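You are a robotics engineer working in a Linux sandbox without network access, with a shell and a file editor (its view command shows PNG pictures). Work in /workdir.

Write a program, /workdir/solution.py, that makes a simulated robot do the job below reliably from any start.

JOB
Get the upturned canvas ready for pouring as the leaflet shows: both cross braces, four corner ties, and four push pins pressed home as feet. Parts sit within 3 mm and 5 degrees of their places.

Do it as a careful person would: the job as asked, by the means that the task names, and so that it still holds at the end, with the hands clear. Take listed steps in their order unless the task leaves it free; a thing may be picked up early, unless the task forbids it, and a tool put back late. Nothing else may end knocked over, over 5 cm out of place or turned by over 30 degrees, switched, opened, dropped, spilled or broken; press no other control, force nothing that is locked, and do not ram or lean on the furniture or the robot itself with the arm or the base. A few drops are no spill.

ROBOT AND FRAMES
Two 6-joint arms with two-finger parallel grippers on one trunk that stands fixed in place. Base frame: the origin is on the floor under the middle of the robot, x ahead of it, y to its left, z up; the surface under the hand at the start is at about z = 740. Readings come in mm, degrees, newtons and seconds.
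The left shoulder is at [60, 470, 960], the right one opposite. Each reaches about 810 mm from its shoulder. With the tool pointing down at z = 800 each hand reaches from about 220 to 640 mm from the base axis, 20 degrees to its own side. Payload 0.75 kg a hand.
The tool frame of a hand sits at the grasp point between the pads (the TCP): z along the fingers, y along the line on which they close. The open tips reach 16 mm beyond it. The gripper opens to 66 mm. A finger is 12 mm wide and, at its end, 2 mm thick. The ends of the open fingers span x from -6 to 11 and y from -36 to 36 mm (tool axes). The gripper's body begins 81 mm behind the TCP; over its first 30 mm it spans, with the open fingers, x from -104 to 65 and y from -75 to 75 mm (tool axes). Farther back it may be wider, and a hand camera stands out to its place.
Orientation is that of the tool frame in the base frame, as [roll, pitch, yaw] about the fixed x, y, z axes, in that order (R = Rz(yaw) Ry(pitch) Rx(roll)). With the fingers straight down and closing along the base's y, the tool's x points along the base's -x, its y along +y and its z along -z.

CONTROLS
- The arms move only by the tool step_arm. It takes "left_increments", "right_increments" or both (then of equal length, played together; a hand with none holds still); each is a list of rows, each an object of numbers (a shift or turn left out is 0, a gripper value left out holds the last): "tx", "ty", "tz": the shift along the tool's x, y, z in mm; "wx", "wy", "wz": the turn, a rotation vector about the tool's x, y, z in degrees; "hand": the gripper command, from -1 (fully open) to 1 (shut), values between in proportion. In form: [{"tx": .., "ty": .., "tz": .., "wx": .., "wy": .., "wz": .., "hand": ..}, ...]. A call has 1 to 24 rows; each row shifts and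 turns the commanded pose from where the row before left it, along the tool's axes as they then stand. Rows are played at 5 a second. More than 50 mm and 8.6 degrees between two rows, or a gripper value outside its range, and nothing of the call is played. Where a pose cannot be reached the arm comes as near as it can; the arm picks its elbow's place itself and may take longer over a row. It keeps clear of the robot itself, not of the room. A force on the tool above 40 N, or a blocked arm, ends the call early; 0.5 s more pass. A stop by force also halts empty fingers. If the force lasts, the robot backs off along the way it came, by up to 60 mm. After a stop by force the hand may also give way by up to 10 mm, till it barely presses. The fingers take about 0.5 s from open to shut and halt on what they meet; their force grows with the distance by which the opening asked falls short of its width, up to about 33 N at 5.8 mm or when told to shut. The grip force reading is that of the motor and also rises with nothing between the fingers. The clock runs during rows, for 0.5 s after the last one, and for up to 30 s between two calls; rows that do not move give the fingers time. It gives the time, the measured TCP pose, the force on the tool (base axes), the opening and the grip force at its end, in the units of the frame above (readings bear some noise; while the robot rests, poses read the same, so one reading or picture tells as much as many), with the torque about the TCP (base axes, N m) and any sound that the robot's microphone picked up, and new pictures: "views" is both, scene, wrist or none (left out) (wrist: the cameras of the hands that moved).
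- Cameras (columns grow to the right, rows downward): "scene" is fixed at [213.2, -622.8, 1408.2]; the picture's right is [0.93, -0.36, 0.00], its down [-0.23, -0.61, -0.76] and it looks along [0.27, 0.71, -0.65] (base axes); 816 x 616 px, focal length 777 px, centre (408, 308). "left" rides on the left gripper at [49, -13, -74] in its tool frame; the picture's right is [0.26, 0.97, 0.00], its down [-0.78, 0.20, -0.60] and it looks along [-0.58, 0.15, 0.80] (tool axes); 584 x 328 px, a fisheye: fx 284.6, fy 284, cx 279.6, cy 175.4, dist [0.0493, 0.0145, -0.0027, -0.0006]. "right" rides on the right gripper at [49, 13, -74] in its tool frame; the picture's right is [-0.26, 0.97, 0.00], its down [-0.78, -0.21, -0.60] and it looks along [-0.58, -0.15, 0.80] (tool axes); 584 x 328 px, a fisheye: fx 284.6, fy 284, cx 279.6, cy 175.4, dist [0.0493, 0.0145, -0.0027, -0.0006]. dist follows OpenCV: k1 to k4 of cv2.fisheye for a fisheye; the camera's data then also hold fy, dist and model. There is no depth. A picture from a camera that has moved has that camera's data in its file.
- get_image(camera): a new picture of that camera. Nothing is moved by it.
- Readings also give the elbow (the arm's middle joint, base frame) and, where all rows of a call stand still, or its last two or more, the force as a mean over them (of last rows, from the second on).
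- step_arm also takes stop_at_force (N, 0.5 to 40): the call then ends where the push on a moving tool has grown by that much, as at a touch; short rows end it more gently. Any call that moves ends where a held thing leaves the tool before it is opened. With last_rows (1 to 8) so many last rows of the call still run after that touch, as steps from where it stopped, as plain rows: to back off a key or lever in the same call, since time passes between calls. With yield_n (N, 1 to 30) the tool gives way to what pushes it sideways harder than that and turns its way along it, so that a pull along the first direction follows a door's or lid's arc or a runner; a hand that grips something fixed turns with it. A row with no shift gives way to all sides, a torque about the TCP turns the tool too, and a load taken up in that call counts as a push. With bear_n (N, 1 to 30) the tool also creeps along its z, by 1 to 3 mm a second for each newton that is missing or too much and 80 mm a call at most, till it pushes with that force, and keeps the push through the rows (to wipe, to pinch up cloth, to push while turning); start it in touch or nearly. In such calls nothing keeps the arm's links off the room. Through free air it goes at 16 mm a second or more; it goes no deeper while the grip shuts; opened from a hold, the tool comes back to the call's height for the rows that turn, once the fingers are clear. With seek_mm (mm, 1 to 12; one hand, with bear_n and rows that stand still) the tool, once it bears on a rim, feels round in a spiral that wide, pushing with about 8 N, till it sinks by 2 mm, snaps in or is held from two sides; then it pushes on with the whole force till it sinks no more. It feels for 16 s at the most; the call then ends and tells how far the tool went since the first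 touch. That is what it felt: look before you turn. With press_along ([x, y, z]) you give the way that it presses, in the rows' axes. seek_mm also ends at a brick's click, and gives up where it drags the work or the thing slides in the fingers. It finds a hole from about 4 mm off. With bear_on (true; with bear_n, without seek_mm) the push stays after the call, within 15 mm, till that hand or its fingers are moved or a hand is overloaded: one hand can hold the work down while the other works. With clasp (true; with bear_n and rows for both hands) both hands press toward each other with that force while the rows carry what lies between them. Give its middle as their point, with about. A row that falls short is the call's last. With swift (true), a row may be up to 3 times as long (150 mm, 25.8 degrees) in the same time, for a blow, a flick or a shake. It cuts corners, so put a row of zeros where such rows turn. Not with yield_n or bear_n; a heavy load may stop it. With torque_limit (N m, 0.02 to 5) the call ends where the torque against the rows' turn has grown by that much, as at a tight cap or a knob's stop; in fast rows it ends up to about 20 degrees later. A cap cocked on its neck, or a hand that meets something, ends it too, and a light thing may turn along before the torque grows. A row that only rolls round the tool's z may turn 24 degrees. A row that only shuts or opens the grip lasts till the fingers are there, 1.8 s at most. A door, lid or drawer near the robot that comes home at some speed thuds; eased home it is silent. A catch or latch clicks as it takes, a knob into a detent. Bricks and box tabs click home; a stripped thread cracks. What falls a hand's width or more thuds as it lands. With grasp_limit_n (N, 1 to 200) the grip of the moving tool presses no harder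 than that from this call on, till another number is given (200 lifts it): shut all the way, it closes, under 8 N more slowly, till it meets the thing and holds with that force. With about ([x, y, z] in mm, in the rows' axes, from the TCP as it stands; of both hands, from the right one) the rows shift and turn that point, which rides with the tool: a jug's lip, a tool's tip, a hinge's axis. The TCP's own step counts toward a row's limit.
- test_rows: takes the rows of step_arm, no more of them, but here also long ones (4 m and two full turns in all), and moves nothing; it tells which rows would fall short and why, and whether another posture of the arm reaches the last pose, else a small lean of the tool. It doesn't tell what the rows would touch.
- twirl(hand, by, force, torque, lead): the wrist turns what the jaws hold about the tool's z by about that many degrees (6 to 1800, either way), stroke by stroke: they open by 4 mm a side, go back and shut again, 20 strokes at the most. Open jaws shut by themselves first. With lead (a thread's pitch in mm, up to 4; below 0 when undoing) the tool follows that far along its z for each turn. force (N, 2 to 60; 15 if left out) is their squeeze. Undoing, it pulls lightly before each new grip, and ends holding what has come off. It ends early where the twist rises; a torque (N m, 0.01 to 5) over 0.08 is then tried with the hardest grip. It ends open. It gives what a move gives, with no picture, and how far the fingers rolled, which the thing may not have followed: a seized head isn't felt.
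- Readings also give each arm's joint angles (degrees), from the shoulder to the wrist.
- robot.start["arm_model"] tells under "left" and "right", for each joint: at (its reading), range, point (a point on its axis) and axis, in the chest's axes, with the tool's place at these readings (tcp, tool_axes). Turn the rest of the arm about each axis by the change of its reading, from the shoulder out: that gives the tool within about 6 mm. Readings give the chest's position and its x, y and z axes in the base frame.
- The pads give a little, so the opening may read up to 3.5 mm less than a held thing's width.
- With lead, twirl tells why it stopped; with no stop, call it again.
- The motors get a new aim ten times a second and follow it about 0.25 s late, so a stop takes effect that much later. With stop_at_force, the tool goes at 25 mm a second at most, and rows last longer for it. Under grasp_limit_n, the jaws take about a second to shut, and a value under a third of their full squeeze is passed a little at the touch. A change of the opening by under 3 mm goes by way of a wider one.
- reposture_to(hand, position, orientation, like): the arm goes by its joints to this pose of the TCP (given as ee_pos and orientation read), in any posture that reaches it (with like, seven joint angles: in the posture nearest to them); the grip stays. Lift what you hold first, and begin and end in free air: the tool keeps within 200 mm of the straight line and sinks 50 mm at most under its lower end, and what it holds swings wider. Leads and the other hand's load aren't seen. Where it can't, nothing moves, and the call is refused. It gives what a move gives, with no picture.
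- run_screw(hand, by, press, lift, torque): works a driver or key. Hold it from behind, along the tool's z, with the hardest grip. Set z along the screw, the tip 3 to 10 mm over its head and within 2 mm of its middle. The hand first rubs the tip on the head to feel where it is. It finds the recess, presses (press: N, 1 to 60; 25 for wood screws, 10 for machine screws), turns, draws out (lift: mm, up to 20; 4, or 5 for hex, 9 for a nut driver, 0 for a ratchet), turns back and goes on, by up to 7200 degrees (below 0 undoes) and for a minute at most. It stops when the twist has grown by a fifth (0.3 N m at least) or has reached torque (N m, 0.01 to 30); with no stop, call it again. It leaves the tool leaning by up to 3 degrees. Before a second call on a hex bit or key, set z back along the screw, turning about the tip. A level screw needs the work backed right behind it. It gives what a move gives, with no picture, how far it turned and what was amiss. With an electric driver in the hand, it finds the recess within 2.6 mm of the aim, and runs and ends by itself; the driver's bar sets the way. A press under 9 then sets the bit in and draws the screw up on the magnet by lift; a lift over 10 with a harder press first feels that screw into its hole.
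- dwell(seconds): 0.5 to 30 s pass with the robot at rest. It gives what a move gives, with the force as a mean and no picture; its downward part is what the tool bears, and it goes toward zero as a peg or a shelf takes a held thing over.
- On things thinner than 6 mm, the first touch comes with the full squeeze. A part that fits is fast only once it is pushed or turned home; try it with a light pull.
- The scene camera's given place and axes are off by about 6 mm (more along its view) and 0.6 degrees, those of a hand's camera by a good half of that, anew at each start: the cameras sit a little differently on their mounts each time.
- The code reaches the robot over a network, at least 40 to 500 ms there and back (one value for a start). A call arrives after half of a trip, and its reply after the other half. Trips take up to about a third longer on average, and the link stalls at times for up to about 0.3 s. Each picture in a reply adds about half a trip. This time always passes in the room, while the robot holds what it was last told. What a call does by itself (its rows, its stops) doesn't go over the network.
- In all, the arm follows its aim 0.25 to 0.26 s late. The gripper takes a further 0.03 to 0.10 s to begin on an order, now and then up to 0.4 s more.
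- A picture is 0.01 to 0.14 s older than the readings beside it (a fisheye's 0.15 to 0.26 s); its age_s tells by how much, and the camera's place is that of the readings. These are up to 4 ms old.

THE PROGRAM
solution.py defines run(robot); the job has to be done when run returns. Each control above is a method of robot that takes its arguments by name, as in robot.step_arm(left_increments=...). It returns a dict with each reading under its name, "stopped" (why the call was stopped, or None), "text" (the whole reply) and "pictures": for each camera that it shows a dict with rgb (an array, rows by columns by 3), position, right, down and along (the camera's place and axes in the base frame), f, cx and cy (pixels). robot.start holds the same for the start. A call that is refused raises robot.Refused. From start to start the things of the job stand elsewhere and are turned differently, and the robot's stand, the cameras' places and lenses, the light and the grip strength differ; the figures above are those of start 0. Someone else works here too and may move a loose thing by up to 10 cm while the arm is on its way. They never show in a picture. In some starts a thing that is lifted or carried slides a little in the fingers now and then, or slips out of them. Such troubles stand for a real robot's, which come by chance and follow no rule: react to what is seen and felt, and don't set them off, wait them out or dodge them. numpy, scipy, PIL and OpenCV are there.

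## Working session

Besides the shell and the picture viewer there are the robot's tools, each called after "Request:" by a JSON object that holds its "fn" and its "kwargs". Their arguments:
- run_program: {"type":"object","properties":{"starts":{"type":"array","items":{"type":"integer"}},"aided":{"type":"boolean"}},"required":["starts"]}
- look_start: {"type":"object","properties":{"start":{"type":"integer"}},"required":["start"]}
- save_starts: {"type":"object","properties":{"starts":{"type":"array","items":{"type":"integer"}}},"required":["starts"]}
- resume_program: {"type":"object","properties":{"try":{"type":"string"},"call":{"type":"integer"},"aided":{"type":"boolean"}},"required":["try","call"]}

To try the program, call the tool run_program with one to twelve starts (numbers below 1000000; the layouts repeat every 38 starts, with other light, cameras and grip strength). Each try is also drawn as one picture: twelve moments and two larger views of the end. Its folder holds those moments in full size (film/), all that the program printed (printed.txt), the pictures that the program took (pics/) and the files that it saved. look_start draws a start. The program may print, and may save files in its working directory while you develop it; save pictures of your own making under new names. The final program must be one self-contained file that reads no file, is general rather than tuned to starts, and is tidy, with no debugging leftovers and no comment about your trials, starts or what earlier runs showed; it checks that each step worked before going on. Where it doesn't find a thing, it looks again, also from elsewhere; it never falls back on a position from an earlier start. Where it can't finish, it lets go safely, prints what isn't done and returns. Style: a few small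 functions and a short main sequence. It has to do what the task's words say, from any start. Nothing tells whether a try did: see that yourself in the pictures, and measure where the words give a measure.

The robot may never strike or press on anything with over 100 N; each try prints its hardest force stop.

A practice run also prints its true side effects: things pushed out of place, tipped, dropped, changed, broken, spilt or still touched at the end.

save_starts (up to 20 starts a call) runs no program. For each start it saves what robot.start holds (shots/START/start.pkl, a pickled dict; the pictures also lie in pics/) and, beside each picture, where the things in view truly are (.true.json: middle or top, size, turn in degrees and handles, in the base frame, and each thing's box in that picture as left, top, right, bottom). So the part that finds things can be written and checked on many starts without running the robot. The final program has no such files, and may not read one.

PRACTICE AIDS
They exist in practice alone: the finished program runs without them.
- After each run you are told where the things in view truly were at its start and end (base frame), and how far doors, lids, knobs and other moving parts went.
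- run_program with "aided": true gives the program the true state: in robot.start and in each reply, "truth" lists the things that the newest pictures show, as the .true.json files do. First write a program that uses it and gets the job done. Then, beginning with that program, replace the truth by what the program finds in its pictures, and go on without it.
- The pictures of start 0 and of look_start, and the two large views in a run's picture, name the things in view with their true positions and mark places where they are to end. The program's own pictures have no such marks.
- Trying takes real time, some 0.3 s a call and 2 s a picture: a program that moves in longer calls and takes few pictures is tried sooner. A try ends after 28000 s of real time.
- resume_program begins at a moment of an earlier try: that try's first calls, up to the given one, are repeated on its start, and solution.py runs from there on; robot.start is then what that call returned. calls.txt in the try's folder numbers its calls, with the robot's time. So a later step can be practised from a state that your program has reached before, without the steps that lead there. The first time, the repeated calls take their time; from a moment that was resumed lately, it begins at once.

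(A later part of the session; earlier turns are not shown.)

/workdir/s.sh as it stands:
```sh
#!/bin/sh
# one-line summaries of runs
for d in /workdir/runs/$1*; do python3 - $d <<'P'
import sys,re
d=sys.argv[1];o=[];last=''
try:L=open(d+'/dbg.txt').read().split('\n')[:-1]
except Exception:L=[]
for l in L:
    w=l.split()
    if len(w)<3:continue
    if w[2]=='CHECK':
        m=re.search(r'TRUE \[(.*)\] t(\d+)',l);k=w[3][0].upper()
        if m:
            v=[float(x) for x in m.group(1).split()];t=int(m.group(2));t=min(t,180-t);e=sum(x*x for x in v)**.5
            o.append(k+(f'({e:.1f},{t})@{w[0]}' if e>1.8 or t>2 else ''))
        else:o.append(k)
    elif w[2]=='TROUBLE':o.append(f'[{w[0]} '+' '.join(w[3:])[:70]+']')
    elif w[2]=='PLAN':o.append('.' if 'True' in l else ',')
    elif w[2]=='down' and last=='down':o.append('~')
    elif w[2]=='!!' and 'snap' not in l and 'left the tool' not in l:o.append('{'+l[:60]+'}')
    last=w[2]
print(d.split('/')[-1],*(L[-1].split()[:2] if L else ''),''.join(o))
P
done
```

```bash
cd /workdir && cp -r src old/src_031 && ./s.sh 031; wc -l src/*; cat build.sh; cat dev/log.py
```

```text
031_start20 774 1428s .L.U(9.9,3)@152[152 the upper brace is not in its place].U,.T.T.T.T,,.P,,.P..P,,.[692 the pin sits badly in the fingers]..P
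031_start21 742 1422s .L.U,.T.T.T.T..P,,[436 the pin is no longer where it was seen],,,.P.{564 1066s !! ['stopped in row 1 (left hand): the force on th}[573 stopped in row 1 (left hand): the force on the tool passed its limit a]..P,...P
031_start24 734 1306s .L.U,.T.T.T.T,,.P,,.P,,.P,,...,,.P
031_start25 883 1768s .L.U,.T.T.[273 the tie is no longer where it was seen].T.T,..P,,.P,,.P[586 no pin can be reached][612 no pin can be reached],[643 a pin is no longer where it was seen][667 no pin can be reached][691 no pin can be reached][715 no pin can be reached][739 no pin can be reached][763 no pin can be reached][787 no pin can be reached][811 no pin can be reached][835 no pin can be reached][859 no pin can be reached][883 no pin can be reached]
031_start26 850 1598s [36 the canvas was not seen well enough].L.U[175 no tie can be reached][200 no tie can be reached][224 no tie can be reached][248 no tie can be reached][272 no tie can be reached][296 no tie can be reached][320 no tie can be reached][344 no tie can be reached],.T.T.T.T..P(2.2,0)@638P..P,,.P,,.P
031_start27 731 1332s .L,.U,.T.T.T.T.,.P,,.P,,.P,,[630 the pin has slipped]{634 1146s !! ['heard: thud']},,.P(1.9,0)@728
031_start32 687 1194s .L.U,.T.[209 the tie is no longer where it was seen].[276 the canvas is no longer where it was seen].T.T.T..P,,,.P.P,,.P
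031_start36 696 1553s ..L.U,[149 the tie is no longer where it was seen],.T.T.T.T..[399 the pin sits badly in the fingers]..P..P..P,,.[624 the pin sits badly in the fingers]..P
031_start49 841 1560s ..L.U,.{197 338s !! ['stopped in row 1 (left hand): the force on the}[207 stopped in row 1 (left hand): the force on the tool passed its limit a].T.T.T.T......P(1.2,4)@542,,.P....P,.[739 the pin sits badly in the fingers].,.P
031_start50 692 1219s ..L..U,.T.T.T.T,,.P,,.P..,,.P[602 no pin can be reached]..P
031_start57 712 1165s .L.U,.T.T.T.T..[417 the canvas is no longer where it was seen]..P,,.P,,.P,,.P
031_start69 654 1188s ..L.U,.T.T.T.T,,..P,,.P,,.P,,.P
  107 src/a_geo.py
  224 src/b_view.py
   92 src/c_parts.py
  187 src/d_arm.py
  143 src/e_bench.py
   70 src/f_cal.py
  194 src/g_survey.py
  188 src/h_plan.py
  371 src/i_act.py
  105 src/j_main.py
 1681 total
#!/bin/sh
# usage: build.sh dev/eN.py   (experiment)
cd /workdir && cat src/[a-y]_*.py dev/log.py "$@" > solution.py && python3 -m py_compile solution.py && wc -l solution.py


import pickle, builtins
np.set_printoptions(precision=2,suppress=True,linewidth=200)
class Log:
    def __init__(s,robot):
        global LOG
        LOG=s;s.txt=open('dbg.txt','w')
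        s.r=robot;s.start=robot.start;s.Refused=robot.Refused;s.f=open('log.pkl','wb');s.n=0;s.t=0;s.truth=[];s.put('start',{},robot.start)
    def put(s,name,kw,r):
        if r.get('truth'):s.truth=r['truth']
        s.t=r.get('time_s',s.t);r=dict(r);r['pictures']={c:{k:v for k,v in p.items() if k!='rgb'} for c,p in (r.get('pictures') or {}).items()}
        pickle.dump(dict(n=s.n,name=name,kw=kw,r=r),s.f);s.f.flush()
        x=[l for l in r['text'].split('\n') if l and not l.startswith(('left','right','chest','time','taken','stops so'))]
        if x:dbg('!!',x)
    def note(s,**kw):
        pickle.dump(dict(n=s.n,name='note',**kw),s.f);s.f.flush()
    def __getattr__(s,name):
        def f(**kw):
            r=getattr(s.r,name)(**kw);s.n+=1;s.put(name,kw,r);return r
        return f
LOG=None
def dbg(*a):
    if LOG: builtins.print(f'{LOG.n} {LOG.t:.0f}s',*[round(float(x),2) if isinstance(x,(float,np.floating)) else x for x in a],file=LOG.txt,flush=True)
def note(**kw):
    if LOG: LOG.note(**kw)
def checkpoint(name,arms,**kw):
    pickle.dump(dict(n=LOG.n,arms=[{k:v for k,v in a.__dict__.items() if k!='robot'} for a in arms],**kw),open(f'ck_{name}.pkl','wb'))
def restore(run,name,robot):
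    import glob
    d=pickle.load(open(sorted(glob.glob(f'/workdir/runs/{run}/ck_{name}.pkl'))[-1],'rb'));arms=[]
    for x in d['arms']:
        a=Arm.__new__(Arm);a.__dict__.update(x);a.robot=robot;arms.append(a)
    if LOG:LOG.n=d['n']
    return arms,d
def truth(name=''):
    return [(t['centre'],t.get('yaw'),t.get('tilt')) for t in LOG.truth if name in t['name']]
def ckpt(name,bench,**kw):
    d=dict(bench.__dict__);d.pop('arms');d.pop('heights');d['failed_holds']=[]
    d['loose']=[dict(p.__dict__) for p in bench.loose];d['fitted']=[SLOTS.index(s) for s in bench.fitted];d['unchecked']=bench.unchecked and SLOTS.index(bench.unchecked)+1
    checkpoint(name,bench.arms,bench=d,**kw)
def rest(run,name,robot):
    arms,d=restore(run,name,robot);b=Bench.__new__(Bench);b.__dict__.update(d['bench']);b.arms=arms;b.failed_holds=[]
    b.loose=[Part(**p) for p in b.loose];b.fitted=[SLOTS[i] for i in b.fitted];b.unchecked=getattr(b,'unchecked',None) and SLOTS[b.unchecked-1];b.redraw();return b
def true_frame(canvas,T):
    c=[t for t in T if 'canvas' in t['name']]
    if not c:return None
    c=c[0];y=yaw_of(canvas);return flat(*c['centre'][:2],764,(c['yaw']-y+45)%90-45+y)
def near_truth(bench,part):
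    C=true_frame(bench.canvas,LOG.truth);T=[t for t in LOG.truth if part.kind.split()[-1] in t['name']]
    if C is None or not T:return ''
    p=apply(C@inv(bench.canvas)@part.pose,(0,0,-3.5*(part.kind=='pin')));t=min(T,key=lambda t:norm(p-t['centre'])+99*('brace' in part.kind and (t['tilt']>90)!=('upper' in part.kind)))
    return f"TRUE {(t['centre']-p).round(1)} t{t['tilt']}"
```

```bash
cd /workdir && cat src/a_geo.py src/b_view.py src/c_parts.py
```

```text
"""Get an upturned canvas ready for pouring: two cross braces, four corner ties, four push pins.

Lengths are in mm and angles in degrees. A pose is a 4x4 matrix, in the base frame unless said otherwise.
"""
import contextlib
import copy
import functools
import itertools
from dataclasses import dataclass

import cv2
import numpy as np
from scipy.optimize import least_squares
from scipy.spatial.transform import Rotation

# ---------------------------------------------------------------- poses

UP = np.array([0., 0., 1.])
DOWN = np.diag([-1., 1., -1.])  # tool axes with the fingers straight down


def rot(axis, degrees):
    c, s = np.cos(np.radians(degrees)), np.sin(np.radians(degrees))
    if axis == 'x':
        return np.array([[1, 0, 0], [0, c, -s], [0, s, c]])
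    if axis == 'y':
        return np.array([[c, 0, s], [0, 1, 0], [-s, 0, c]])
    return np.array([[c, -s, 0], [s, c, 0], [0, 0, 1]])


def frame(axes=np.eye(3), at=(0, 0, 0)):
    pose = np.eye(4)
    pose[:3, :3], pose[:3, 3] = axes, at
    return pose


def shift(x=0., y=0., z=0.):
    return frame(at=(x, y, z))


def flat(x, y, z, yaw):
    return frame(rot('z', yaw), (x, y, z))


def yaw_of(pose):
    return np.degrees(np.arctan2(pose[1, 0], pose[0, 0]))


def inv(pose):
    return frame(pose[:3, :3].T, -pose[:3, :3].T @ pose[:3, 3])


def apply(pose, points):
    return np.asarray(points, float) @ pose[:3, :3].T + pose[:3, 3]


def twist(six):
    """The pose with this shift and rotation vector."""
    return frame(cv2.Rodrigues(np.radians(np.asarray(six[3:], float)))[0], six[:3])


def untwist(pose):
    return np.r_[pose[:3, 3], Rotation.from_matrix(pose[:3, :3]).as_rotvec(degrees=True)]


def norm(vectors):
    return np.linalg.norm(vectors, axis=-1)


def unit(vectors):
    return vectors / (norm(vectors)[..., None] + 1e-12)


def angle(a, b):
    return np.degrees(np.arccos(np.clip(unit(a) @ unit(b), -1, 1)))


# ---------------------------------------------------------------- arm kinematics

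SIDES = {'left': 1, 'right': -1}
UPPER_ARM, FOREARM, WRIST_TO_TCP, ELBOW_OFFSET = 305.94, 300., 199.7, 11.31


def shoulder(side):
    return np.array([60., 470. * side, 960.])


def forward(side, q):
    base = rot('z', q[0])
    forearm = base @ rot('y', q[1] + q[2] - 90)
    wrist = shoulder(side) + base @ rot('y', q[1] + ELBOW_OFFSET)[:, 2] * UPPER_ARM + forearm[:, 0] * FOREARM
    axes = forearm @ rot('x', q[3]) @ rot('y', q[4] + 90) @ rot('z', q[5])
    return frame(axes, wrist + axes[:, 2] * WRIST_TO_TCP)


def inverse(side, pose):
    """Joint angles for a pose; one that is out of reach gives a straight elbow."""
    reach = pose[:3, 3] - WRIST_TO_TCP * pose[:3, 2] - shoulder(side)
    length = np.clip(norm(reach), 50, UPPER_ARM + FOREARM - .1)
    rise = np.degrees(np.arccos((UPPER_ARM ** 2 + length ** 2 - FOREARM ** 2) / (2 * UPPER_ARM * length)))
    bend = np.degrees(np.arccos((length ** 2 - UPPER_ARM ** 2 - FOREARM ** 2) / (2 * UPPER_ARM * FOREARM)))
    q = [np.degrees(np.arctan2(reach[1], reach[0])), angle(reach, UP) - rise - ELBOW_OFFSET, bend + ELBOW_OFFSET]
    m = (rot('z', q[0]) @ rot('y', q[1] + q[2] - 90)).T @ pose[:3, :3] @ rot('y', -90)
    wrist = np.arctan2(m[1, 0], -m[2, 0]), np.arccos(np.clip(m[0, 0], -1, 1)), np.arctan2(m[0, 1], m[0, 2])
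    return np.array([*q, *np.degrees(wrist)])


# ---------------------------------------------------------------- pictures

PAD_X, TIP_Z = 2.5, 16.  # middle of a finger's end in the tool frame
# Sections through a finger: z, half width, distance of the inner and the outer face from the tip's pad.
FINGER = np.array([[16, 4.5, 0, 2], [-36, 24.5, 2.6, 24], [-45, 28, 3, 27], [-54, 24, 3.5, 27], [-70, 22, 8, 27]])


def finger_corners(opening):
    """Corners of the sections of both fingers in the tool frame."""
    return np.array([[[[PAD_X + sx * half, sy * (opening / 2 + y), z] for sx in (-1, 1) for y in (inner, outer)]
                      for z, half, inner, outer in FINGER] for sy in (-1, 1)])


def camera_pose(picture):
    u, _, v = np.linalg.svd(np.array([picture['right'], picture['down'], picture['along']]).T)
    return frame(u @ v, picture['position'])


def white_balance(rgb):
    """Channel gains that make the greyish parts of a picture grey."""
    pixels, gains = rgb[::3, ::3].reshape(-1, 3), np.ones(3)
    pixels = pixels[(pixels.min(1) > 50) & (pixels.max(1) < 240)]
    for evenness in (.65, .8, .88):
        grey = (pixels * gains)[(pixels * gains).min(1) > evenness * (pixels * gains).max(1)]
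        if len(grey) > 50:
            gains /= np.median(grey / grey.mean(1, keepdims=True), 0)
    return gains


def sample(image, uv):
    uv = np.atleast_2d(uv).astype('f4')
    values = cv2.remap(image, uv if uv.ndim == 3 else uv[None], None, cv2.INTER_LINEAR)
    return values if uv.ndim == 3 else values[0]


class View:
    """A picture of a hand camera, with the camera's pose and a mask of the pixels that nothing known hides."""

    def __init__(self, picture, camera, gains):
        self.camera = camera
        self.focal, self.centre = np.array([picture['f'], picture['fy']]), np.array([picture['cx'], picture['cy']])
        self.lens = np.r_[np.asarray(picture['dist'])[::-1], 1]
        r, g, b = cv2.split(cv2.GaussianBlur((picture['rgb'] * gains).astype('f4'), (0, 0), .7))
        self.colour = np.dstack([r + g + b + 30, r - g, g - b])
        self.light = self.colour[..., 0]
        self.red, self.yellow = (r - g) / self.light, (g - b) / self.light
        self.clear = np.ones(r.shape, 'f4')

    def project(self, points):
        p = apply(inv(self.camera), points)
        r = norm(p[..., :2]) + 1e-9
        t = np.arctan2(r, p[..., 2])
        return p[..., :2] * (t * np.polyval(self.lens, np.minimum(t * t, 2.2)) / r)[..., None] * self.focal + self.centre

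    def rays(self, uv):
        d = (uv - self.centre) / self.focal
        t = r = norm(d)[..., None] + 1e-9
        for _ in range(8):
            t = r / np.polyval(self.lens, t * t)
        return np.concatenate([d / r * np.sin(t), np.cos(t)], -1) @ self.camera[:3, :3].T

    def sees(self, points):
        return sample(self.clear, self.project(points)) > .99

    def plan(self, image, pose, half, step):
        """The image as it lies on the x-y plane of a pose."""
        return sample((image * self.clear).astype('f4'), self.project(apply(pose, lattice(half, step))))

    def without(self, solids, margin=3, where=True):
        """This view with convex solids, each given by its corners, masked out."""
        hidden = np.zeros(self.clear.shape, 'u1')
        for corners in solids:
            if apply(inv(self.camera), corners)[:, 2].max() < 0:
                continue
            a, b = np.triu_indices(len(corners), 1)
            outline = self.project(np.linspace(corners[a], corners[b], 5).reshape(-1, 3))
            cv2.fillConvexPoly(hidden, cv2.convexHull(outline.round().astype('i4')), 1)
        view = copy.copy(self)
        view.clear = self.clear * (1 - cv2.dilate(hidden, disc(margin)) * where)
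        return view

    def past_fingers(self, tool, opening, margin=6):
        grey = ((np.hypot(self.red, self.yellow) < .045 + 6 / self.light) & (self.light < 400)).astype('u1')
        grey = cv2.morphologyEx(cv2.morphologyEx(grey, cv2.MORPH_CLOSE, disc(1)), cv2.MORPH_OPEN, disc(1))
        fingers = apply(tool, finger_corners(opening))
        return self.without([finger[i:i + 2].reshape(-1, 3) for finger in fingers for i in range(len(FINGER) - 1)],
                            margin, cv2.dilate(grey, disc(2)))


def lattice(half, step):
    """Points of the x-y plane round the origin, by row (y) and column (x)."""
    x, y = np.meshgrid(*[np.arange(-h, h + .01, step) for h in half])
    return np.dstack([x, y, 0 * x])


def disc(radius):
    return cv2.getStructuringElement(cv2.MORPH_ELLIPSE, (2 * int(radius) + 1,) * 2)


# ---------------------------------------------------------------- fitting edges to a picture
# A row of edges holds a point, the edge's direction, the way across it, and how light, red and yellow change that way.

ANY, DARKER, LESS_RED, PALER, YELLOWER = (0, 0, 0), (-1, 0, 0), (0, -6, 0), (0, -5, -5), (0, -3, 3)


def line_edges(a, b, across, change, step=3):
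    a, b = np.array(a, float), np.array(b, float)
    n = max(1, round(norm(b - a) / step))
    return [[*(a + (b - a) * (i + .5) / n), *unit(b - a), *across, *change] for i in range(n)]


def arc_edges(centre, radius, angles, change):
    x, y, z = centre
    return [[x + radius * c, y + radius * s, z, -s, c, 0, c, s, 0, *change]
            for c, s in zip(np.cos(np.radians(angles)), np.sin(np.radians(angles)))]


def turned_edges(edges, angles):
    edges = np.array(edges)
    return np.vstack([np.hstack([(edges[:, :9].reshape(-1, 3) @ rot('z', a).T).reshape(-1, 9), edges[:, 9:]])
                      for a in angles])


def find_edges(view, pose, edges, reach):
    """Search across each edge. Gives the pixels found, the normals, the distances (nan: none) and which are in view."""
    points = edges[:, :3]
    uv, ahead, beside = (view.project(apply(pose, points + .1 * d)) for d in (0, edges[:, 3:6], edges[:, 6:9]))
    along = unit(ahead - uv)
    normal = along[:, ::-1] * [1, -1]
    normal *= np.sign(((beside - uv) * normal).sum(1))[:, None]
    steps = np.arange(-reach - 1.5, reach + 1.6, .5)
    track = uv[:, None] + normal[:, None] * steps[:, None]
    colour = sum(sample(view.colour, track + k * along[:, None]) for k in (-1.5, 0, 1.5))
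    clear = sample(view.clear, track) > .99
    change = (colour[:, 4:] - colour[:, :-4]) / (colour[..., 0].max(1)[:, None, None] + 1)
    score = np.where(edges[:, 9:].any(1)[:, None], (change * edges[:, None, 9:]).sum(2), norm(change * [1, 4, 4]))
    score *= clear[:, 4:] & clear[:, :-4]
    steps = steps[2:-2]
    peaks = (score[:, 1:-1] >= np.maximum(score[:, :-2], score[:, 2:])) & (np.minimum(score[:, :-2], score[:, 2:]) > 0)
    best = np.argmax((score * np.exp(-.5 * (steps / reach) ** 2))[:, 1:-1] * peaks, 1) + 1
    before, peak, after = (score[np.arange(len(best)), best + k] for k in (-1, 0, 1))
    offset = steps[best] + .25 * (before - after) / np.minimum(before - 2 * peak + after, -1e-6)
    seen = clear[:, len(steps) // 2 + 2]
    offset[~(seen & (peak > .07) & peaks.any(1))] = np.nan
    return uv + normal * offset[:, None], normal, offset, seen


@dataclass
class Fit:
    pose: np.ndarray
    information: np.ndarray
    matched: int
    seen: int

    @property
    def share(self):
        return self.matched / max(self.seen, 20)


def fit_edges(views, edges_at, guess, spread, reaches=(8, 5, 3, 2, 2)):
    """The pose near a guess, which is off by about spread along and about its own axes, that fits the pictures."""
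    pose, prior = guess, np.diag(1 / np.square(spread))
    for reach in reaches:
        searches = [(view, edges[:, :3], *find_edges(view, pose, edges, reach))
                    for view in views for edges in [edges_at(view, pose)]]
        for width in np.maximum(.5, reach / np.array([3, 4.5, 6])):
            misses = np.hstack([((view.project([apply(pose @ nudge, points) for nudge in NUDGES]) - found) * normal).sum(2)
                                for view, points, found, normal, _, _ in searches])
            misses = misses[:, np.isfinite(misses[0])]
            slopes = (misses[1:] - misses[0]) * 1e3
            weighted = slopes / (width + misses[0] ** 2 / width) ** 2
            information = weighted @ slopes.T
            pull = weighted @ misses[0] + prior @ untwist(inv(guess) @ pose)
            pose = pose @ twist(-np.linalg.solve(information + prior, pull))
    offsets, seen = np.hstack([find_edges(view, pose, edges_at(view, pose), 2)[2:] for view in views])
    return Fit(pose, information, int((abs(offsets) < 1.2).sum()), int(seen.sum()))


NUDGES = [twist(d) for d in np.vstack([np.zeros(6), np.eye(6) * 1e-3])]

# ---------------------------------------------------------------- the canvas

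TABLE, BOARD, FRAME_TOP = 740., 746., 764.  # heights
CANVAS_HALF, WOOD_OUTER, WOOD_INNER, NOTCH_END, NOTCH_HALF = 110.3, 101., 73.9, 89.85, 10.2
HOLE, PEG = 92., 40.  # pilot holes lie at (HOLE, HOLE) and pegs at (HOLE, PEG), mirrored all round
QUARTERS = (0, 90, 180, 270)
CANVAS_MARKS = turned_edges(line_edges((WOOD_OUTER, -99, 0), (WOOD_OUTER, 99, 0), (1, 0, 0), PALER, 2)
                            + arc_edges((HOLE, HOLE, 0), 4.6, range(0, 360, 24), (1, -3, 0)), QUARTERS)
CANVAS_RIMS = turned_edges(line_edges((CANVAS_HALF, -106, 0), (CANVAS_HALF, 106, 0), (1, 0, 0), DARKER, 5)
                           + line_edges((NOTCH_END, -8, 0), (NOTCH_END, 8, 0), (-1, 0, 0), ANY)
                           + [edge for s in (-1, 1) for edge in
                              line_edges((WOOD_INNER, 13 * s, 0), (WOOD_INNER, 71 * s, 0), (-1, 0, 0), ANY)
                              + line_edges((76, NOTCH_HALF * s, 0), (88, NOTCH_HALF * s, 0), (0, -s, 0), ANY)], QUARTERS)


def facing(view, pose, rims):
    """How squarely the wall under each rim faces the camera; below zero it is hidden."""
    return (unit(apply(inv(pose), view.camera[:3, 3]) - rims[:, :3]) * rims[:, 6:9]).sum(1)


def canvas_edges(view, pose):
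    """The marks on the frame, and those rims that can't be taken for the foot of their wall."""
    wall = facing(view, pose, CANVAS_RIMS)
    return np.vstack([CANVAS_MARKS, CANVAS_RIMS[(wall < .01) | (wall > .35) & ~CANVAS_RIMS[:, 9:].any(1)]])


def fit_canvas(view, guess, spread, reaches=(8, 5, 3, 2, 2)):
    return fit_edges([view], canvas_edges, guess, spread, reaches)


def spot_canvas(view, near, span, yaws):
    """A rough pose: where the ring of pale wood lies, within span of a pose."""
    out = abs(lattice((120, 120), 4)).max(2)
    ring = ((out > WOOD_INNER) & (out < WOOD_OUTER)).astype('f4')
    wood = np.exp(-((view.red - .06) / .05) ** 2 - ((view.yellow - .11) / .05) ** 2) - .2
    found = []
    for yaw in yaws:
        plane = near @ frame(rot('z', yaw))
        match = cv2.matchTemplate(view.plan(wood, plane, [120 + span] * 2, 4), ring - ring.mean(), cv2.TM_CCORR)
        _, score, _, (col, row) = cv2.minMaxLoc(match)
        found.append((score, plane @ shift(4 * col - span, 4 * row - span)))
    return max(found, key=lambda item: item[0])[1]


# ---------------------------------------------------------------- braces and ties

BAR_WIDTH, TIE_HOLE = 20., (HOLE - PEG) / np.sqrt(2)
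HALF_SIZE = {'lower brace': (89.5, 10, 5), 'upper brace': (89.5, 10, 5), 'tie': (48.8, 10, 4.5), 'pin': (9, 9, 15)}


def bar_outline(kind):
    """The rim of a bar's top face, and the marks on that face."""
    x, y, z = np.subtract(HALF_SIZE[kind], (0, .3 * (kind != 'tie'), 0))
    r = 9 if kind == 'tie' else .5
    gap = NOTCH_HALF + 1 if kind == 'lower brace' else 0
    rim = line_edges((x, r - y, z), (x, y - r, z), (1, 0, 0), LESS_RED, 1)
    for s in (-1, 1):
        rim += line_edges((gap, s * y, z), (x - r, s * y, z), (0, s, 0), LESS_RED, 2)
        if kind == 'tie':
            rim += arc_edges((x - r, s * (y - r), z), r, s * np.arange(7, 90, 12), LESS_RED)
    marks = {'tie': arc_edges((TIE_HOLE, 0, z), 3.2, range(0, 360, 15), (1, 0, 0)),
             'lower brace': line_edges((NOTCH_HALF, -8, z), (NOTCH_HALF, 8, z), (1, 0, 0), ANY, 2), 'upper brace': rim[:1]}
    return turned_edges(rim, (0, 180)), turned_edges(marks[kind], (0, 180))


OUTLINES = {kind: bar_outline(kind) for kind in ('lower brace', 'upper brace', 'tie')}


def bar_edges(kind, view, pose):
    """A bar's marks and its outline in the picture: the rim, or the foot where the side is in view."""
    outline, marks = OUTLINES[kind][0].copy(), OUTLINES[kind][1]
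    outline[facing(view, pose, outline) > 0, 2] *= -1
    return np.vstack([outline, marks])


def fit_bar(kind, views, guess, spread, reaches):
    return fit_edges(views, functools.partial(bar_edges, kind), guess, spread, reaches)


# ---------------------------------------------------------------- push pins
# A pin's frame lies in the middle of its red body, with z from the needle to the head.

PIN_PROFILE = np.array([[-14.61, 0], [-14.6, 8.5], [-14.3, 8.82], [-11.7, 8.82], [-7.25, 6.12], [7.3, 6.12],
                        [10.95, 8.38], [13.4, 8.38], [14.6, 7.75], [14.61, 0]])  # z, radius
NEEDLE_TIP, PIN_HEAD = -23.5 * UP, 14.5 * UP


def pin_edges(change, view, pose):
    """A pin's outline in the picture: the lines where its faces turn away, and the arcs of its rims between them."""
    eye, (z, r) = apply(inv(pose), view.camera[:3, 3]), PIN_PROFILE.T
    facing_eye, slopes, edges = np.degrees(np.arctan2(eye[1], eye[0])), np.diff(r) / np.diff(z), []
    away = np.degrees(np.arccos(np.clip((r[1:] + slopes * (eye[2] - z[1:])) / norm(eye[:2]), -1, 1)))
    for k, side in itertools.product(range(1, len(z) - 1), (-1, 1)):
        if slopes[k - 1] > slopes[k]:
            angles = [facing_eye + side * a for a in range(4, 180, 8) if (a < away[k - 1]) != (a < away[k])]
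            edges += arc_edges((0, 0, z[k]), r[k], angles, change)
        if 0 < away[k] < 180:
            out = rot('z', facing_eye + side * away[k])[:, 0]
            edges += line_edges(r[k] * out + z[k] * UP, r[k + 1] * out + z[k + 1] * UP, out, change, 1.3)
    edges, levels = np.array(edges), np.linspace(z[1], z[-2], 30)[:, None, None]
    crossings = eye + (edges[:, :3] - eye) * (levels - eye[2]) / (edges[:, 2:3] - eye[2] + 1e-9)
    return edges[(norm(crossings[..., :2]) > np.interp(crossings[..., 2], z, r) - .15).all(0)]


def fit_pin(views, guess, spread, reaches):
    """Find a pin's outline by its colour, then place it finely by its contrast."""
    rough = fit_edges(views, functools.partial(pin_edges, YELLOWER), guess, spread, reaches)
    fine = fit_edges(views, functools.partial(pin_edges, ANY), rough.pose, np.multiply(spread, .6), (2, 2))
    return fine if rough.share > .3 else rough


def pin_pose(centre, azimuth, tilt):
    return frame(rot('z', azimuth) @ rot('y', tilt), centre)


def unrolled(pose):
    """The same pin, with its y axis level."""
    return pin_pose(pose[:3, 3], np.degrees(np.arctan2(pose[1, 2], pose[0, 2])), angle(pose[:3, 2], UP))


def needle_sign(view, pose):
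    """How much a thin ridge stands out where the needle would be."""
    across = unit(np.cross(pose[:3, 2], pose[:3, 3] - view.camera[:3, 3]))
    axis = apply(pose, np.outer(np.arange(-21, -15, .5), UP))
    uv = view.project(axis[:, None] + np.arange(-4, 4.1, .25)[:, None] * across)
    usable = (sample(view.clear, uv) > .99).all(1)
    if angle(pose[:3, 2], view.camera[:3, 3] - axis[-1]) < 90:
        usable &= (sample(view.red, uv) < .2).all(1)
    if usable.sum() < 4:
        return 0
    strip = np.log(sample(view.light, uv)[usable])
    left, middle, right = strip[:, :-14], strip[:, 7:-7], strip[:, 14:]
    ridge = middle - np.clip(middle, np.minimum(left, right), np.maximum(left, right))
    return np.median(abs(ridge), 0).max()
```

```bash
cd /workdir && cat src/d_arm.py src/e_bench.py src/f_cal.py
```

```text
# ---------------------------------------------------------------- one arm

# Expected size of an arm's errors: joint offsets, their sine and cosine parts, pose of its base, pose of its camera.
ERROR_SPREAD = np.array([1.2, 1.5, 1.5, 4, 4, 4] + [.4] * 12 + [15] * 3 + [.4] * 3 + [3] * 3 + [.35] * 3)
DEAD_BAND = np.array([.35, .8, .35, .15, .12, .4])  # how far a joint's command leads it before it moves
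STIFFNESS = np.array([1.7, 4.4, 4.5, 1., 1.2, .18])  # N m per degree
WIDE, FINGERTIP = 66., (PAD_X, 0, TIP_Z)


class Trouble(Exception):
    """A step did not go as planned."""


class Arm:
    def __init__(self, robot, name):
        self.robot, self.name, self.side = robot, name, SIDES[name]
        self.errors = np.zeros(len(ERROR_SPREAD))
        self.grip, self.parked, self.snapped = -1., False, False
        self.balances = [white_balance(robot.start['pictures'][name]['rgb'])]
        self.read(robot.start)
        self.aim = self.q
        self.mount = inv(self.reading) @ camera_pose(robot.start['pictures'][name])

    def read(self, reply):
        axes = Rotation.from_euler('xyz', reply[self.name + '_orientation'], degrees=True).as_matrix()
        self.reading = frame(axes, reply[self.name + '_ee_pos'])
        self.q = inverse(self.side, self.reading)
        self.snapped |= 'snap' in reply['text']
        self.opening, self.force = reply[self.name + '_width'], np.array(reply[self.name + '_contact_force'])

    def true(self, reading, errors=None):
        """Where the tool is at this reading."""
        e = self.errors if errors is None else errors
        q = inverse(self.side, reading)
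        bent = q + e[:6] + e[6:12] * np.sin(np.radians(q)) + e[12:18] * np.cos(np.radians(q))
        return twist(e[18:24]) @ forward(self.side, bent) @ inv(forward(self.side, q)) @ reading

    def joints(self, pose):
        """The joint readings at which the tool is truly at this pose."""
        e = self.errors
        q = bent = inverse(self.side, inv(twist(e[18:24])) @ pose)
        for _ in range(3):
            q = bent - e[:6] - e[6:12] * np.sin(np.radians(q)) - e[12:18] * np.cos(np.radians(q))
        return np.r_[q[:5], (q[5] + 180) % 360 - 180]

    def camera(self, reading, errors):
        return self.true(reading, errors) @ self.mount @ twist(errors[24:])

    @property
    def pose(self):
        return self.true(self.reading)

    @property
    def loaded(self):
        return self.grip == 1 and self.opening > 7

    def rows(self, waypoints, step, rest):
        poses, q = [forward(self.side, self.aim)], self.aim
        for goal in waypoints:
            for n in itertools.count(1):
                leg = [forward(self.side, at) for at in np.linspace(q, goal, n + 1)]
                moves = np.array([untwist(inv(a) @ b) for a, b in zip(leg, leg[1:])])
                if norm(moves[:, :3]).max() <= step and norm(moves[:, 3:]).max() <= 8:
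                    break
            poses, q = poses + leg[1:], goal
        poses += poses[-1:] * rest
        return [dict(zip(('tx', 'ty', 'tz', 'wx', 'wy', 'wz'), untwist(inv(a) @ b).round(4).tolist()), hand=self.grip)
                for a, b in zip(poses, poses[1:])]

    def play(self, waypoints, step=25, rest=0, touching=False):
        """Aim the joints through these angles, in rows of at most step mm."""
        rows = self.rows(waypoints, step, rest)
        for first in range(0, len(rows), 24):
            try:
                reply = self.robot.step_arm(**{self.name + '_increments': rows[first:first + 24]})
            except self.robot.Refused as refusal:
                raise Trouble(str(refusal))
            self.read(reply)
            if reply['stopped']:
                self.aim = self.q
                raise Trouble(reply['stopped'])
        self.aim = waypoints[-1] if len(waypoints) else self.aim
        if not touching:
            self.aim = self.q + np.clip(self.aim - self.q, -DEAD_BAND, DEAD_BAND)
        note(h=self.name, aim=self.aim, q=self.q, pose=self.pose, force=self.force)  # DBG

    def follow(self, waypoints, step=25, **options):
        """Go through these joint angles, with every joint's aim leading by its dead band."""
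        moves = np.diff([self.q, *waypoints], axis=0)
        leads = .85 * DEAD_BAND * np.tanh(6 * moves / (norm(moves)[:, None] + 1))
        ahead = [q - .8 * move + lead if k == 0 else q + lead
                 for q, move, lead in zip(waypoints, moves, leads) if norm(move) > .05 for k in (0, 1)]
        self.play(ahead, step, **options)

    def move(self, pose, step=15, **options):
        self.follow([self.joints(pose)], step, **options)

    def jacobian(self, point):
        """How a point of the tool moves (x, y, z) and how the tool yaws, per degree of each joint."""
        pose, nudged = self.pose, [self.true(forward(self.side, self.q + d)) for d in np.eye(6) * .01]
        return np.array([self.miss(other, point, pose) for other in nudged]).T / .01

    def miss(self, goal, point, pose=None):
        pose = self.pose if pose is None else pose
        return np.r_[apply(goal, point) - apply(pose, point), untwist(goal @ inv(pose))[5]]

    def steer(self, point, way):
        """The change of aim that moves a point by x, y, z and yaw: by the free-running wrist, and the shoulder to sink."""
        slopes, change = self.jacobian(point), np.zeros(6)
        change[[1, 3, 4, 5]] = np.linalg.solve(slopes[:, [1, 3, 4, 5]], way)
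        if change[1] < 0 or way[2] >= 0:
            change[1], change[3:] = 0, np.linalg.solve(slopes[[0, 1, 3], 3:], np.delete(way, 2))
        return change / max(1, abs(change).max() / 4)

    def glide(self, goal, point=FINGERTIP, level=1., pace=2., gain=.6, tries=14):
        """Ease a point of the tool down to a pose, to within level of it sideways. Gives False if it is held up."""
        stalls, shoulder_joint = 0, np.eye(6)[1]
        for _ in range(tries):
            miss, before, lead = self.miss(goal, point), self.q[1], (self.aim - self.q)[1]
            note(glide=miss, force=self.force, lead=self.aim - self.q)  # DBG
            aside, height = norm(miss[:2]), -miss[2]
            if aside < level and height < 1:
                return True
            sink = min(.7 * height, pace) * (height >= 1) * (.4 if aside > level + height / 3 else 1)
            change = self.steer(point, np.r_[gain * miss[:2], -sink, gain * miss[3]])
            slack = max(0, .6 * DEAD_BAND[1] - lead) if sink else min(0, .3 * DEAD_BAND[1] - lead)
            self.play([self.aim + change + slack * shoulder_joint], 5, touching=True)
            stalls = (stalls + 1) * (self.q[1] - before < .45 * change[1])
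            if stalls > 1 and (self.aim - self.q)[1] > DEAD_BAND[1] + .3 and self.force[2] > 4:
                break
        return self.miss(goal, point)[2] > -1

    def shake(self, point, radius):
        """Rub a point of the tool round in a spiral, out and back in, yawing to and fro."""
        turns = np.linspace(0, 1, 25)[1:, None]
        ways = np.sin(np.pi * turns) * np.sin(2 * np.pi * (turns * [4, 4, 0, 5.5] + [0, .25, 0, 0])) * [radius, radius, 0, 1.4]
        eased = self.q + np.clip(self.aim - self.q, -1.7 * DEAD_BAND[1], 1.7 * DEAD_BAND[1])
        self.play([eased + self.steer(point, way) for way in ways], 45, touching=True)

    def press(self, point, force, way=np.zeros(4)):
        """Bear down harder on a point of the tool by this force, as it moves this way."""
        torque = -np.degrees(self.jacobian(point)[2]) / 1000 * force
        self.play([self.aim + torque / STIFFNESS + self.steer(point, way)], 2.5, touching=True)

    def settle(self, goal, point=FINGERTIP, level=.5, height=1., turn=1., yaw=None, tries=20):
        """Bring a point of the tool to within level and height (mm) and turn (degrees) of a pose."""
        stuck = np.zeros(6)
        for k in range(tries):
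            miss = apply(goal, point) - apply(self.pose, point)
            twisted = untwist(goal @ inv(self.pose))[3:]
            note(settle=k, miss=np.r_[miss, twisted], q=self.q, lead=self.aim - self.q, level=level)  # DBG
            leaning, turned = norm(twisted[:2]) > turn, abs(twisted[2]) > (yaw or turn)
            if norm(miss[:2]) < level and abs(miss[2]) < height and not leaning and not turned:
                return True
            need, slopes = self.joints(goal) - self.q, self.jacobian(point)[:3]
            if not leaning and norm(miss) < 4:
                need[3:] = 0, 0, twisted[2] / self.pose[2, 2] * turned
            if abs(miss[2]) < height / 2:
                need[:3] = np.insert(np.linalg.solve(slopes[:2, [0, 2]], (miss - slopes[:, 3:] @ need[3:])[:2]), 1, 0)
            else:
                need[:3] = np.linalg.solve(slopes[:, :3], miss - slopes[:, 3:] @ need[3:])
            active = abs(need) > np.r_[.4 * level / norm(slopes.T[:3]), .15, .15, .05]
            way, before = np.sign(need) * active, self.q
            free_play = np.maximum(.75 * DEAD_BAND - way * (self.aim - self.q), 0)
            relax = .3 * (self.q - self.aim) * ~active
            self.play([self.aim + way * (free_play + .75 * abs(need) + .04 * stuck) + relax], step=4, touching=k > 0)
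            stuck = np.minimum(stuck + 1, 3) * active * (way * (self.q - before) < .25 * abs(need))
        return False

    def fingers(self, opening):
        self.grip = float(np.clip(1 - 2 * opening / WIDE, -1, 1))
        self.play([], rest=3)

    def wait(self, seconds):
        self.read(self.robot.dwell(seconds=seconds))

    def photo(self):
        picture = self.robot.get_image(camera=self.name)['pictures'][self.name]
        if len(self.balances) < 15:
            self.balances.append(white_balance(picture['rgb']))
        note(look=self.name, pose=self.pose, camera=self.camera(self.reading, self.errors), gains=np.median(self.balances, 0), opening=self.opening, reading=self.reading)  # DBG
        return View(picture, self.camera(self.reading, self.errors), np.median(self.balances, 0))

    def look(self, margin=6):
        return self.photo().past_fingers(self.pose, self.opening, margin)


# ---------------------------------------------------------------- what stands where, and moving clear of it

GRID, GRID_CENTRE, GRID_HALF = 2., shift(460, 60, 0), (320, 520)  # maps of the bench: step, middle and extent
BOARD_HALF, HOLDER, HOLDER_HALF = (135, 265, 3), shift(0, 244, 8.5), (100, 18, 5.5)
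LEAFLET_HALF, LEAFLET_SLOPE = (152, 210, 1), 61.
BODY_FRONT, BODY_TOP = 178., 832.  # the robot keeps its hands out of this corner
CLEAR_SIGHT = unit(np.array([0, -.3, 1]))  # where a hand's camera looks past the fingers, in its own axes


def box_corners(pose, half):
    return apply(pose, np.array(list(itertools.product((-1, 1), repeat=3))) * half)


def box_skin(pose, half, step):
    """Points all over the faces of a box."""
    spans = [np.linspace(-h, h, 2 + int(2 * h / step)) for h in half]
    faces = [np.meshgrid(*[span[[0, -1]] if i == k else span for i, span in enumerate(spans)]) for k in range(3)]
    return apply(pose, np.vstack([np.reshape(face, (3, -1)).T for face in faces]))


@functools.lru_cache
def hand_points(opening):
    """Points on the fingers, the two camera housings, the body and the wrist, in the tool frame."""
    points = []
    for finger in finger_corners(opening):
        for low, high, n in zip(finger, finger[1:], (16, 2, 2, 3)):
            sections = np.linspace(low, high, n)
            points.append(np.linspace(sections[:, [0, 1, 0, 2]], sections[:, [2, 3, 1, 3]], 5).reshape(-1, 3))
    blocks = [((54, 0, -86), (11, 26, 11)), ((-79, 0, -119), (27, 24, 21)), ((0, 0, -91), (33, 75, 13)),
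              ((0, 0, -170), (35, 35, 65))]
    return np.vstack(points + [box_skin(shift(*middle), half, 15) for middle, half in blocks])


def cells(points):
    """Rows and columns of points in the maps."""
    at = np.clip(points[..., :2] - GRID_CENTRE[:2, 3] + GRID_HALF, 0, np.multiply(2, GRID_HALF)) / GRID + .5
    return at[..., 1].astype(int), at[..., 0].astype(int)


def cell_place(col, row):
    return np.array([col, row]) * GRID - GRID_HALF + GRID_CENTRE[:2, 3]


@dataclass(eq=False)
class Part:
    kind: str
    pose: np.ndarray
    studied: bool = False

    def box(self, grow=0):
        return self.pose, np.add(HALF_SIZE[self.kind], grow)


class Bench:
    """The arms, and all that is known of the things on the table."""

    def __init__(self, robot):
        self.arms = [Arm(robot, name) for name in SIDES]
        self.canvas = self.board = self.leaflet = None
        self.cloth = np.full(np.add(cells(np.full(2, 1e4)), 1), TABLE, 'f4')
        self.loose, self.fitted, self.failed_holds, self.troubles = [], [], [], []
        self.surveyed, self.unchecked = False, None
        self.redraw()

    def variation(self):
        """0, 1 or -1: changes with every trouble, so that things are looked for from other angles."""
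        return (0, 1, -1)[len(self.troubles) % 3]

    def fitted_parts(self):
        return [Part(slot.kind, self.canvas @ slot.pose) for slot in self.fitted]

    def boxes(self, but):
        boxes = [part.box() for part in self.loose + self.fitted_parts() if part is not but]
        if self.canvas is not None:
            for side in (self.canvas @ frame(rot('z', turn)) for turn in range(0, 360, 90)):
                boxes.append((side @ shift(HOLE, 0, -1), (CANVAS_HALF - HOLE, CANVAS_HALF, 1)))
                boxes += [(side @ shift(HOLE, y, 4), (3, 3, 4)) for y in (-PEG, PEG)]
        if self.board is not None:
            boxes += [(self.board, BOARD_HALF), (self.board @ HOLDER, HOLDER_HALF)]
        return boxes + ([] if self.leaflet is None else [(self.leaflet, LEAFLET_HALF)])

    def redraw(self, but=None):
        """Map the heights of everything but one part, as they are and widened by several margins."""
        heights = self.cloth.copy()
        for box in self.boxes(but):
            points = box_skin(*box, 1.4)
            np.maximum.at(heights, cells(points), points[:, 2].astype('f4'))
        self.heights = {margin: cv2.dilate(heights, disc(margin / GRID)) for margin in (0, 2, 6, 14)}

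    def headroom(self, points, margin):
        return (points[:, 2] - self.heights[margin][cells(points)]).min()


def strain(arm, pose, opening=WIDE):
    """How awkward a pose is for an arm: 0 is easy, infinite is out of reach or too near the robot's own body."""
    q = arm.joints(pose)
    spare = np.array([q[2] - 38, q[4] - 16, 120 - q[4], 2 * (69.5 - q[1]), 135 - abs(q[3]), 3 * (170 - abs(q[5])), 22])
    if spare.min() >= 0 and pose[0, 3] < BODY_FRONT + 220:
        hand = apply(forward(arm.side, q), hand_points(opening))
        spare[-1] = 3 * np.maximum(hand[:, 0] - BODY_FRONT, hand[:, 2] - BODY_TOP).min()
    return np.inf if spare.min() < 0 else (np.maximum(1 - spare / 22, 0) ** 2).sum() * 6


def travel(bench, arm, goal, load=np.zeros((0, 3)), **options):
    """Go up, across and down to a pose, as low as is clear. The other arm first gets out of the way."""
    for other in bench.arms:
        if other is not arm:
            park(bench, other)
    arm.parked = False
    cross(bench, arm, goal, load, **options)


def cross(bench, arm, goal, load=np.zeros((0, 3)), **options):
    body = np.vstack([hand_points(round(arm.opening)), hand_points(round(WIDE * (1 - arm.grip) / 2)), load])
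    for level in np.arange(TABLE + 32, TABLE + 200, 8):
        ends = [arm.joints(shift(z=max(0, level - apply(pose, body)[:, 2].min())) @ pose) for pose in (arm.pose, goal)]
        way = np.linspace(*ends, 2 + int(np.abs((ends[1] - ends[0]) * [1, 1, 1, .4, .4, .2]).max()))
        if all(bench.headroom(apply(arm.true(forward(arm.side, q)), body), 14) > 10 for q in way):
            break
    dbg('cross', arm.name, level, ends[1])
    arm.follow([*ends, arm.joints(goal)], 30 if len(load) else 42, **options)


def park(bench, arm):
    if not arm.parked:
        cross(bench, arm, frame(DOWN, (290, 510 * arm.side, 960)))
        arm.parked = True


def aimed(bench, arm, target, lean, sideways, roll, distance, floor=0.):
    """A pose that shows a target in the clear part of the picture, drawn back as far as reach and room ask."""
    out = target - shoulder(arm.side)
    axes = rot('z', np.degrees(np.arctan2(out[1], out[0]))) @ rot('y', -lean) @ rot('x', sideways) @ DOWN @ rot('z', roll)
    pose = frame(axes, target - axes @ apply(arm.mount, distance * CLEAR_SIGHT))
    pose[2, 3] = max(pose[2, 3], floor)
    for _ in range(80):
        if bench.headroom(apply(pose, hand_points(WIDE)), 14) < 12:
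            pose[2, 3] += 4
        elif arm.joints(pose)[2] < 45:
            pose[:2, 3] -= 5 * unit(out[:2])
    return pose


# ---------------------------------------------------------------- calibrating the arms on the canvas

# Tool attitudes for calibration: lean away from the shoulder, lean sideways, roll, camera's distance.
CALIBRATION_VIEWS = [(0, 0, 0, 270), (20, 20, -50, 200), (25, 0, -110, 240), (40, -10, -155, 190), (15, -25, -40, 180),
                     (10, 25, 30, 190), (25, -15, 80, 170), (40, 10, 150, 210), (15, 0, 0, 150)]


def solve_errors(arms, shots, canvas):
    """Fit the arms' errors and the canvas's place to the shots. Gives that place and the worst misfit."""
    def unpack(x):
        return flat(x[0], x[1], FRAME_TOP, x[2]), dict(zip(arms, x[3:].reshape(len(arms), -1) * ERROR_SPREAD))

    def misfits(x):
        place, errors = unpack(x)
        return np.concatenate([weight @ untwist(inv(seen) @ inv(arm.camera(reading, errors[arm])) @ place)
                               for arm, reading, seen, weight, _ in shots] + [x[3:]])

    first = np.concatenate([canvas[:2, 3], [yaw_of(canvas)]] + [arm.errors / ERROR_SPREAD for arm in arms])
    result = least_squares(misfits, first, max_nfev=4, x_scale=100.)
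    canvas, errors = unpack(result.x)
    for arm in arms:
        arm.errors = errors[arm]
    return canvas, np.abs(result.fun).max()


def past_parts(view, parts):
    return view.without([box_corners(part.pose @ shift(x), np.array(HALF_SIZE[part.kind]) / [4, 1, 1])
                         for part in parts for x in np.linspace(-.75, .75, 4) * HALF_SIZE[part.kind][0]], 1)


def search_canvas(view, near, fitted=()):
    """The canvas in a picture, close to a pose or else anywhere round it; None if it isn't there."""
    for span, yaws in ((48, (-5, 0, 5)), (160, range(-42, 43, 6))):
        fits = []
        for rough in [spot_canvas(view, near @ shift(z=dz), span, yaws) for dz in (0, -15, 15)]:
            bare = past_parts(view, [Part(slot.kind, rough @ slot.pose) for slot in fitted])
            fits.append(fit_canvas(bare, rough, [20] * 3 + [6] * 3, (20, 12, 12, 8, 6, 4, 3, 2, 2)))
        fit = max(fits, key=lambda fit: fit.matched)
        dbg('calshot', fit.matched, fit.share, untwist(fit.pose))
        if fit.matched > 180 and fit.share > .75:
            return fit
    return None


def calibrate(bench):
    """Look at the canvas from many sides, to place it and to learn the arms' errors. Gives the views."""
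    canvas, shots, worst = shift(z=FRAME_TOP) @ GRID_CENTRE @ shift(-25, -60), [], np.inf
    for arm in bench.arms:
        arm.errors = 0 * arm.errors
    for arm, attitude in itertools.product(bench.arms, CALIBRATION_VIEWS + bench.variation() * np.array([0, 5, 12, 20])):
        pose = aimed(bench, arm, canvas[:3, 3], *attitude, floor=FRAME_TOP + 90)
        if strain(arm, pose) == np.inf:
            dbg('skip', attitude, arm.joints(pose))
            continue
        travel(bench, arm, pose, rest=1)
        view = arm.look(margin=12)
        fit = search_canvas(view, canvas)
        if fit:
            noise = np.linalg.inv(fit.information) * 4 + np.diag(np.square([.4] * 3 + [.12] * 3))
            shots.append((arm, arm.reading, inv(view.camera) @ fit.pose, np.linalg.cholesky(np.linalg.inv(noise)).T, view))
            canvas, worst = solve_errors(bench.arms, shots, canvas)
    dbg('cal', untwist(canvas), worst, len(shots))
    if worst > 6 or min(sum(shot[0] is arm for shot in shots) for arm in bench.arms) < 5:
        raise Trouble('the canvas was not seen well enough')
    for arm, reading, _, _, view in shots:
        view.camera = arm.camera(reading, arm.errors)
    bench.canvas = canvas
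    return [shot[-1] for shot in shots]
```

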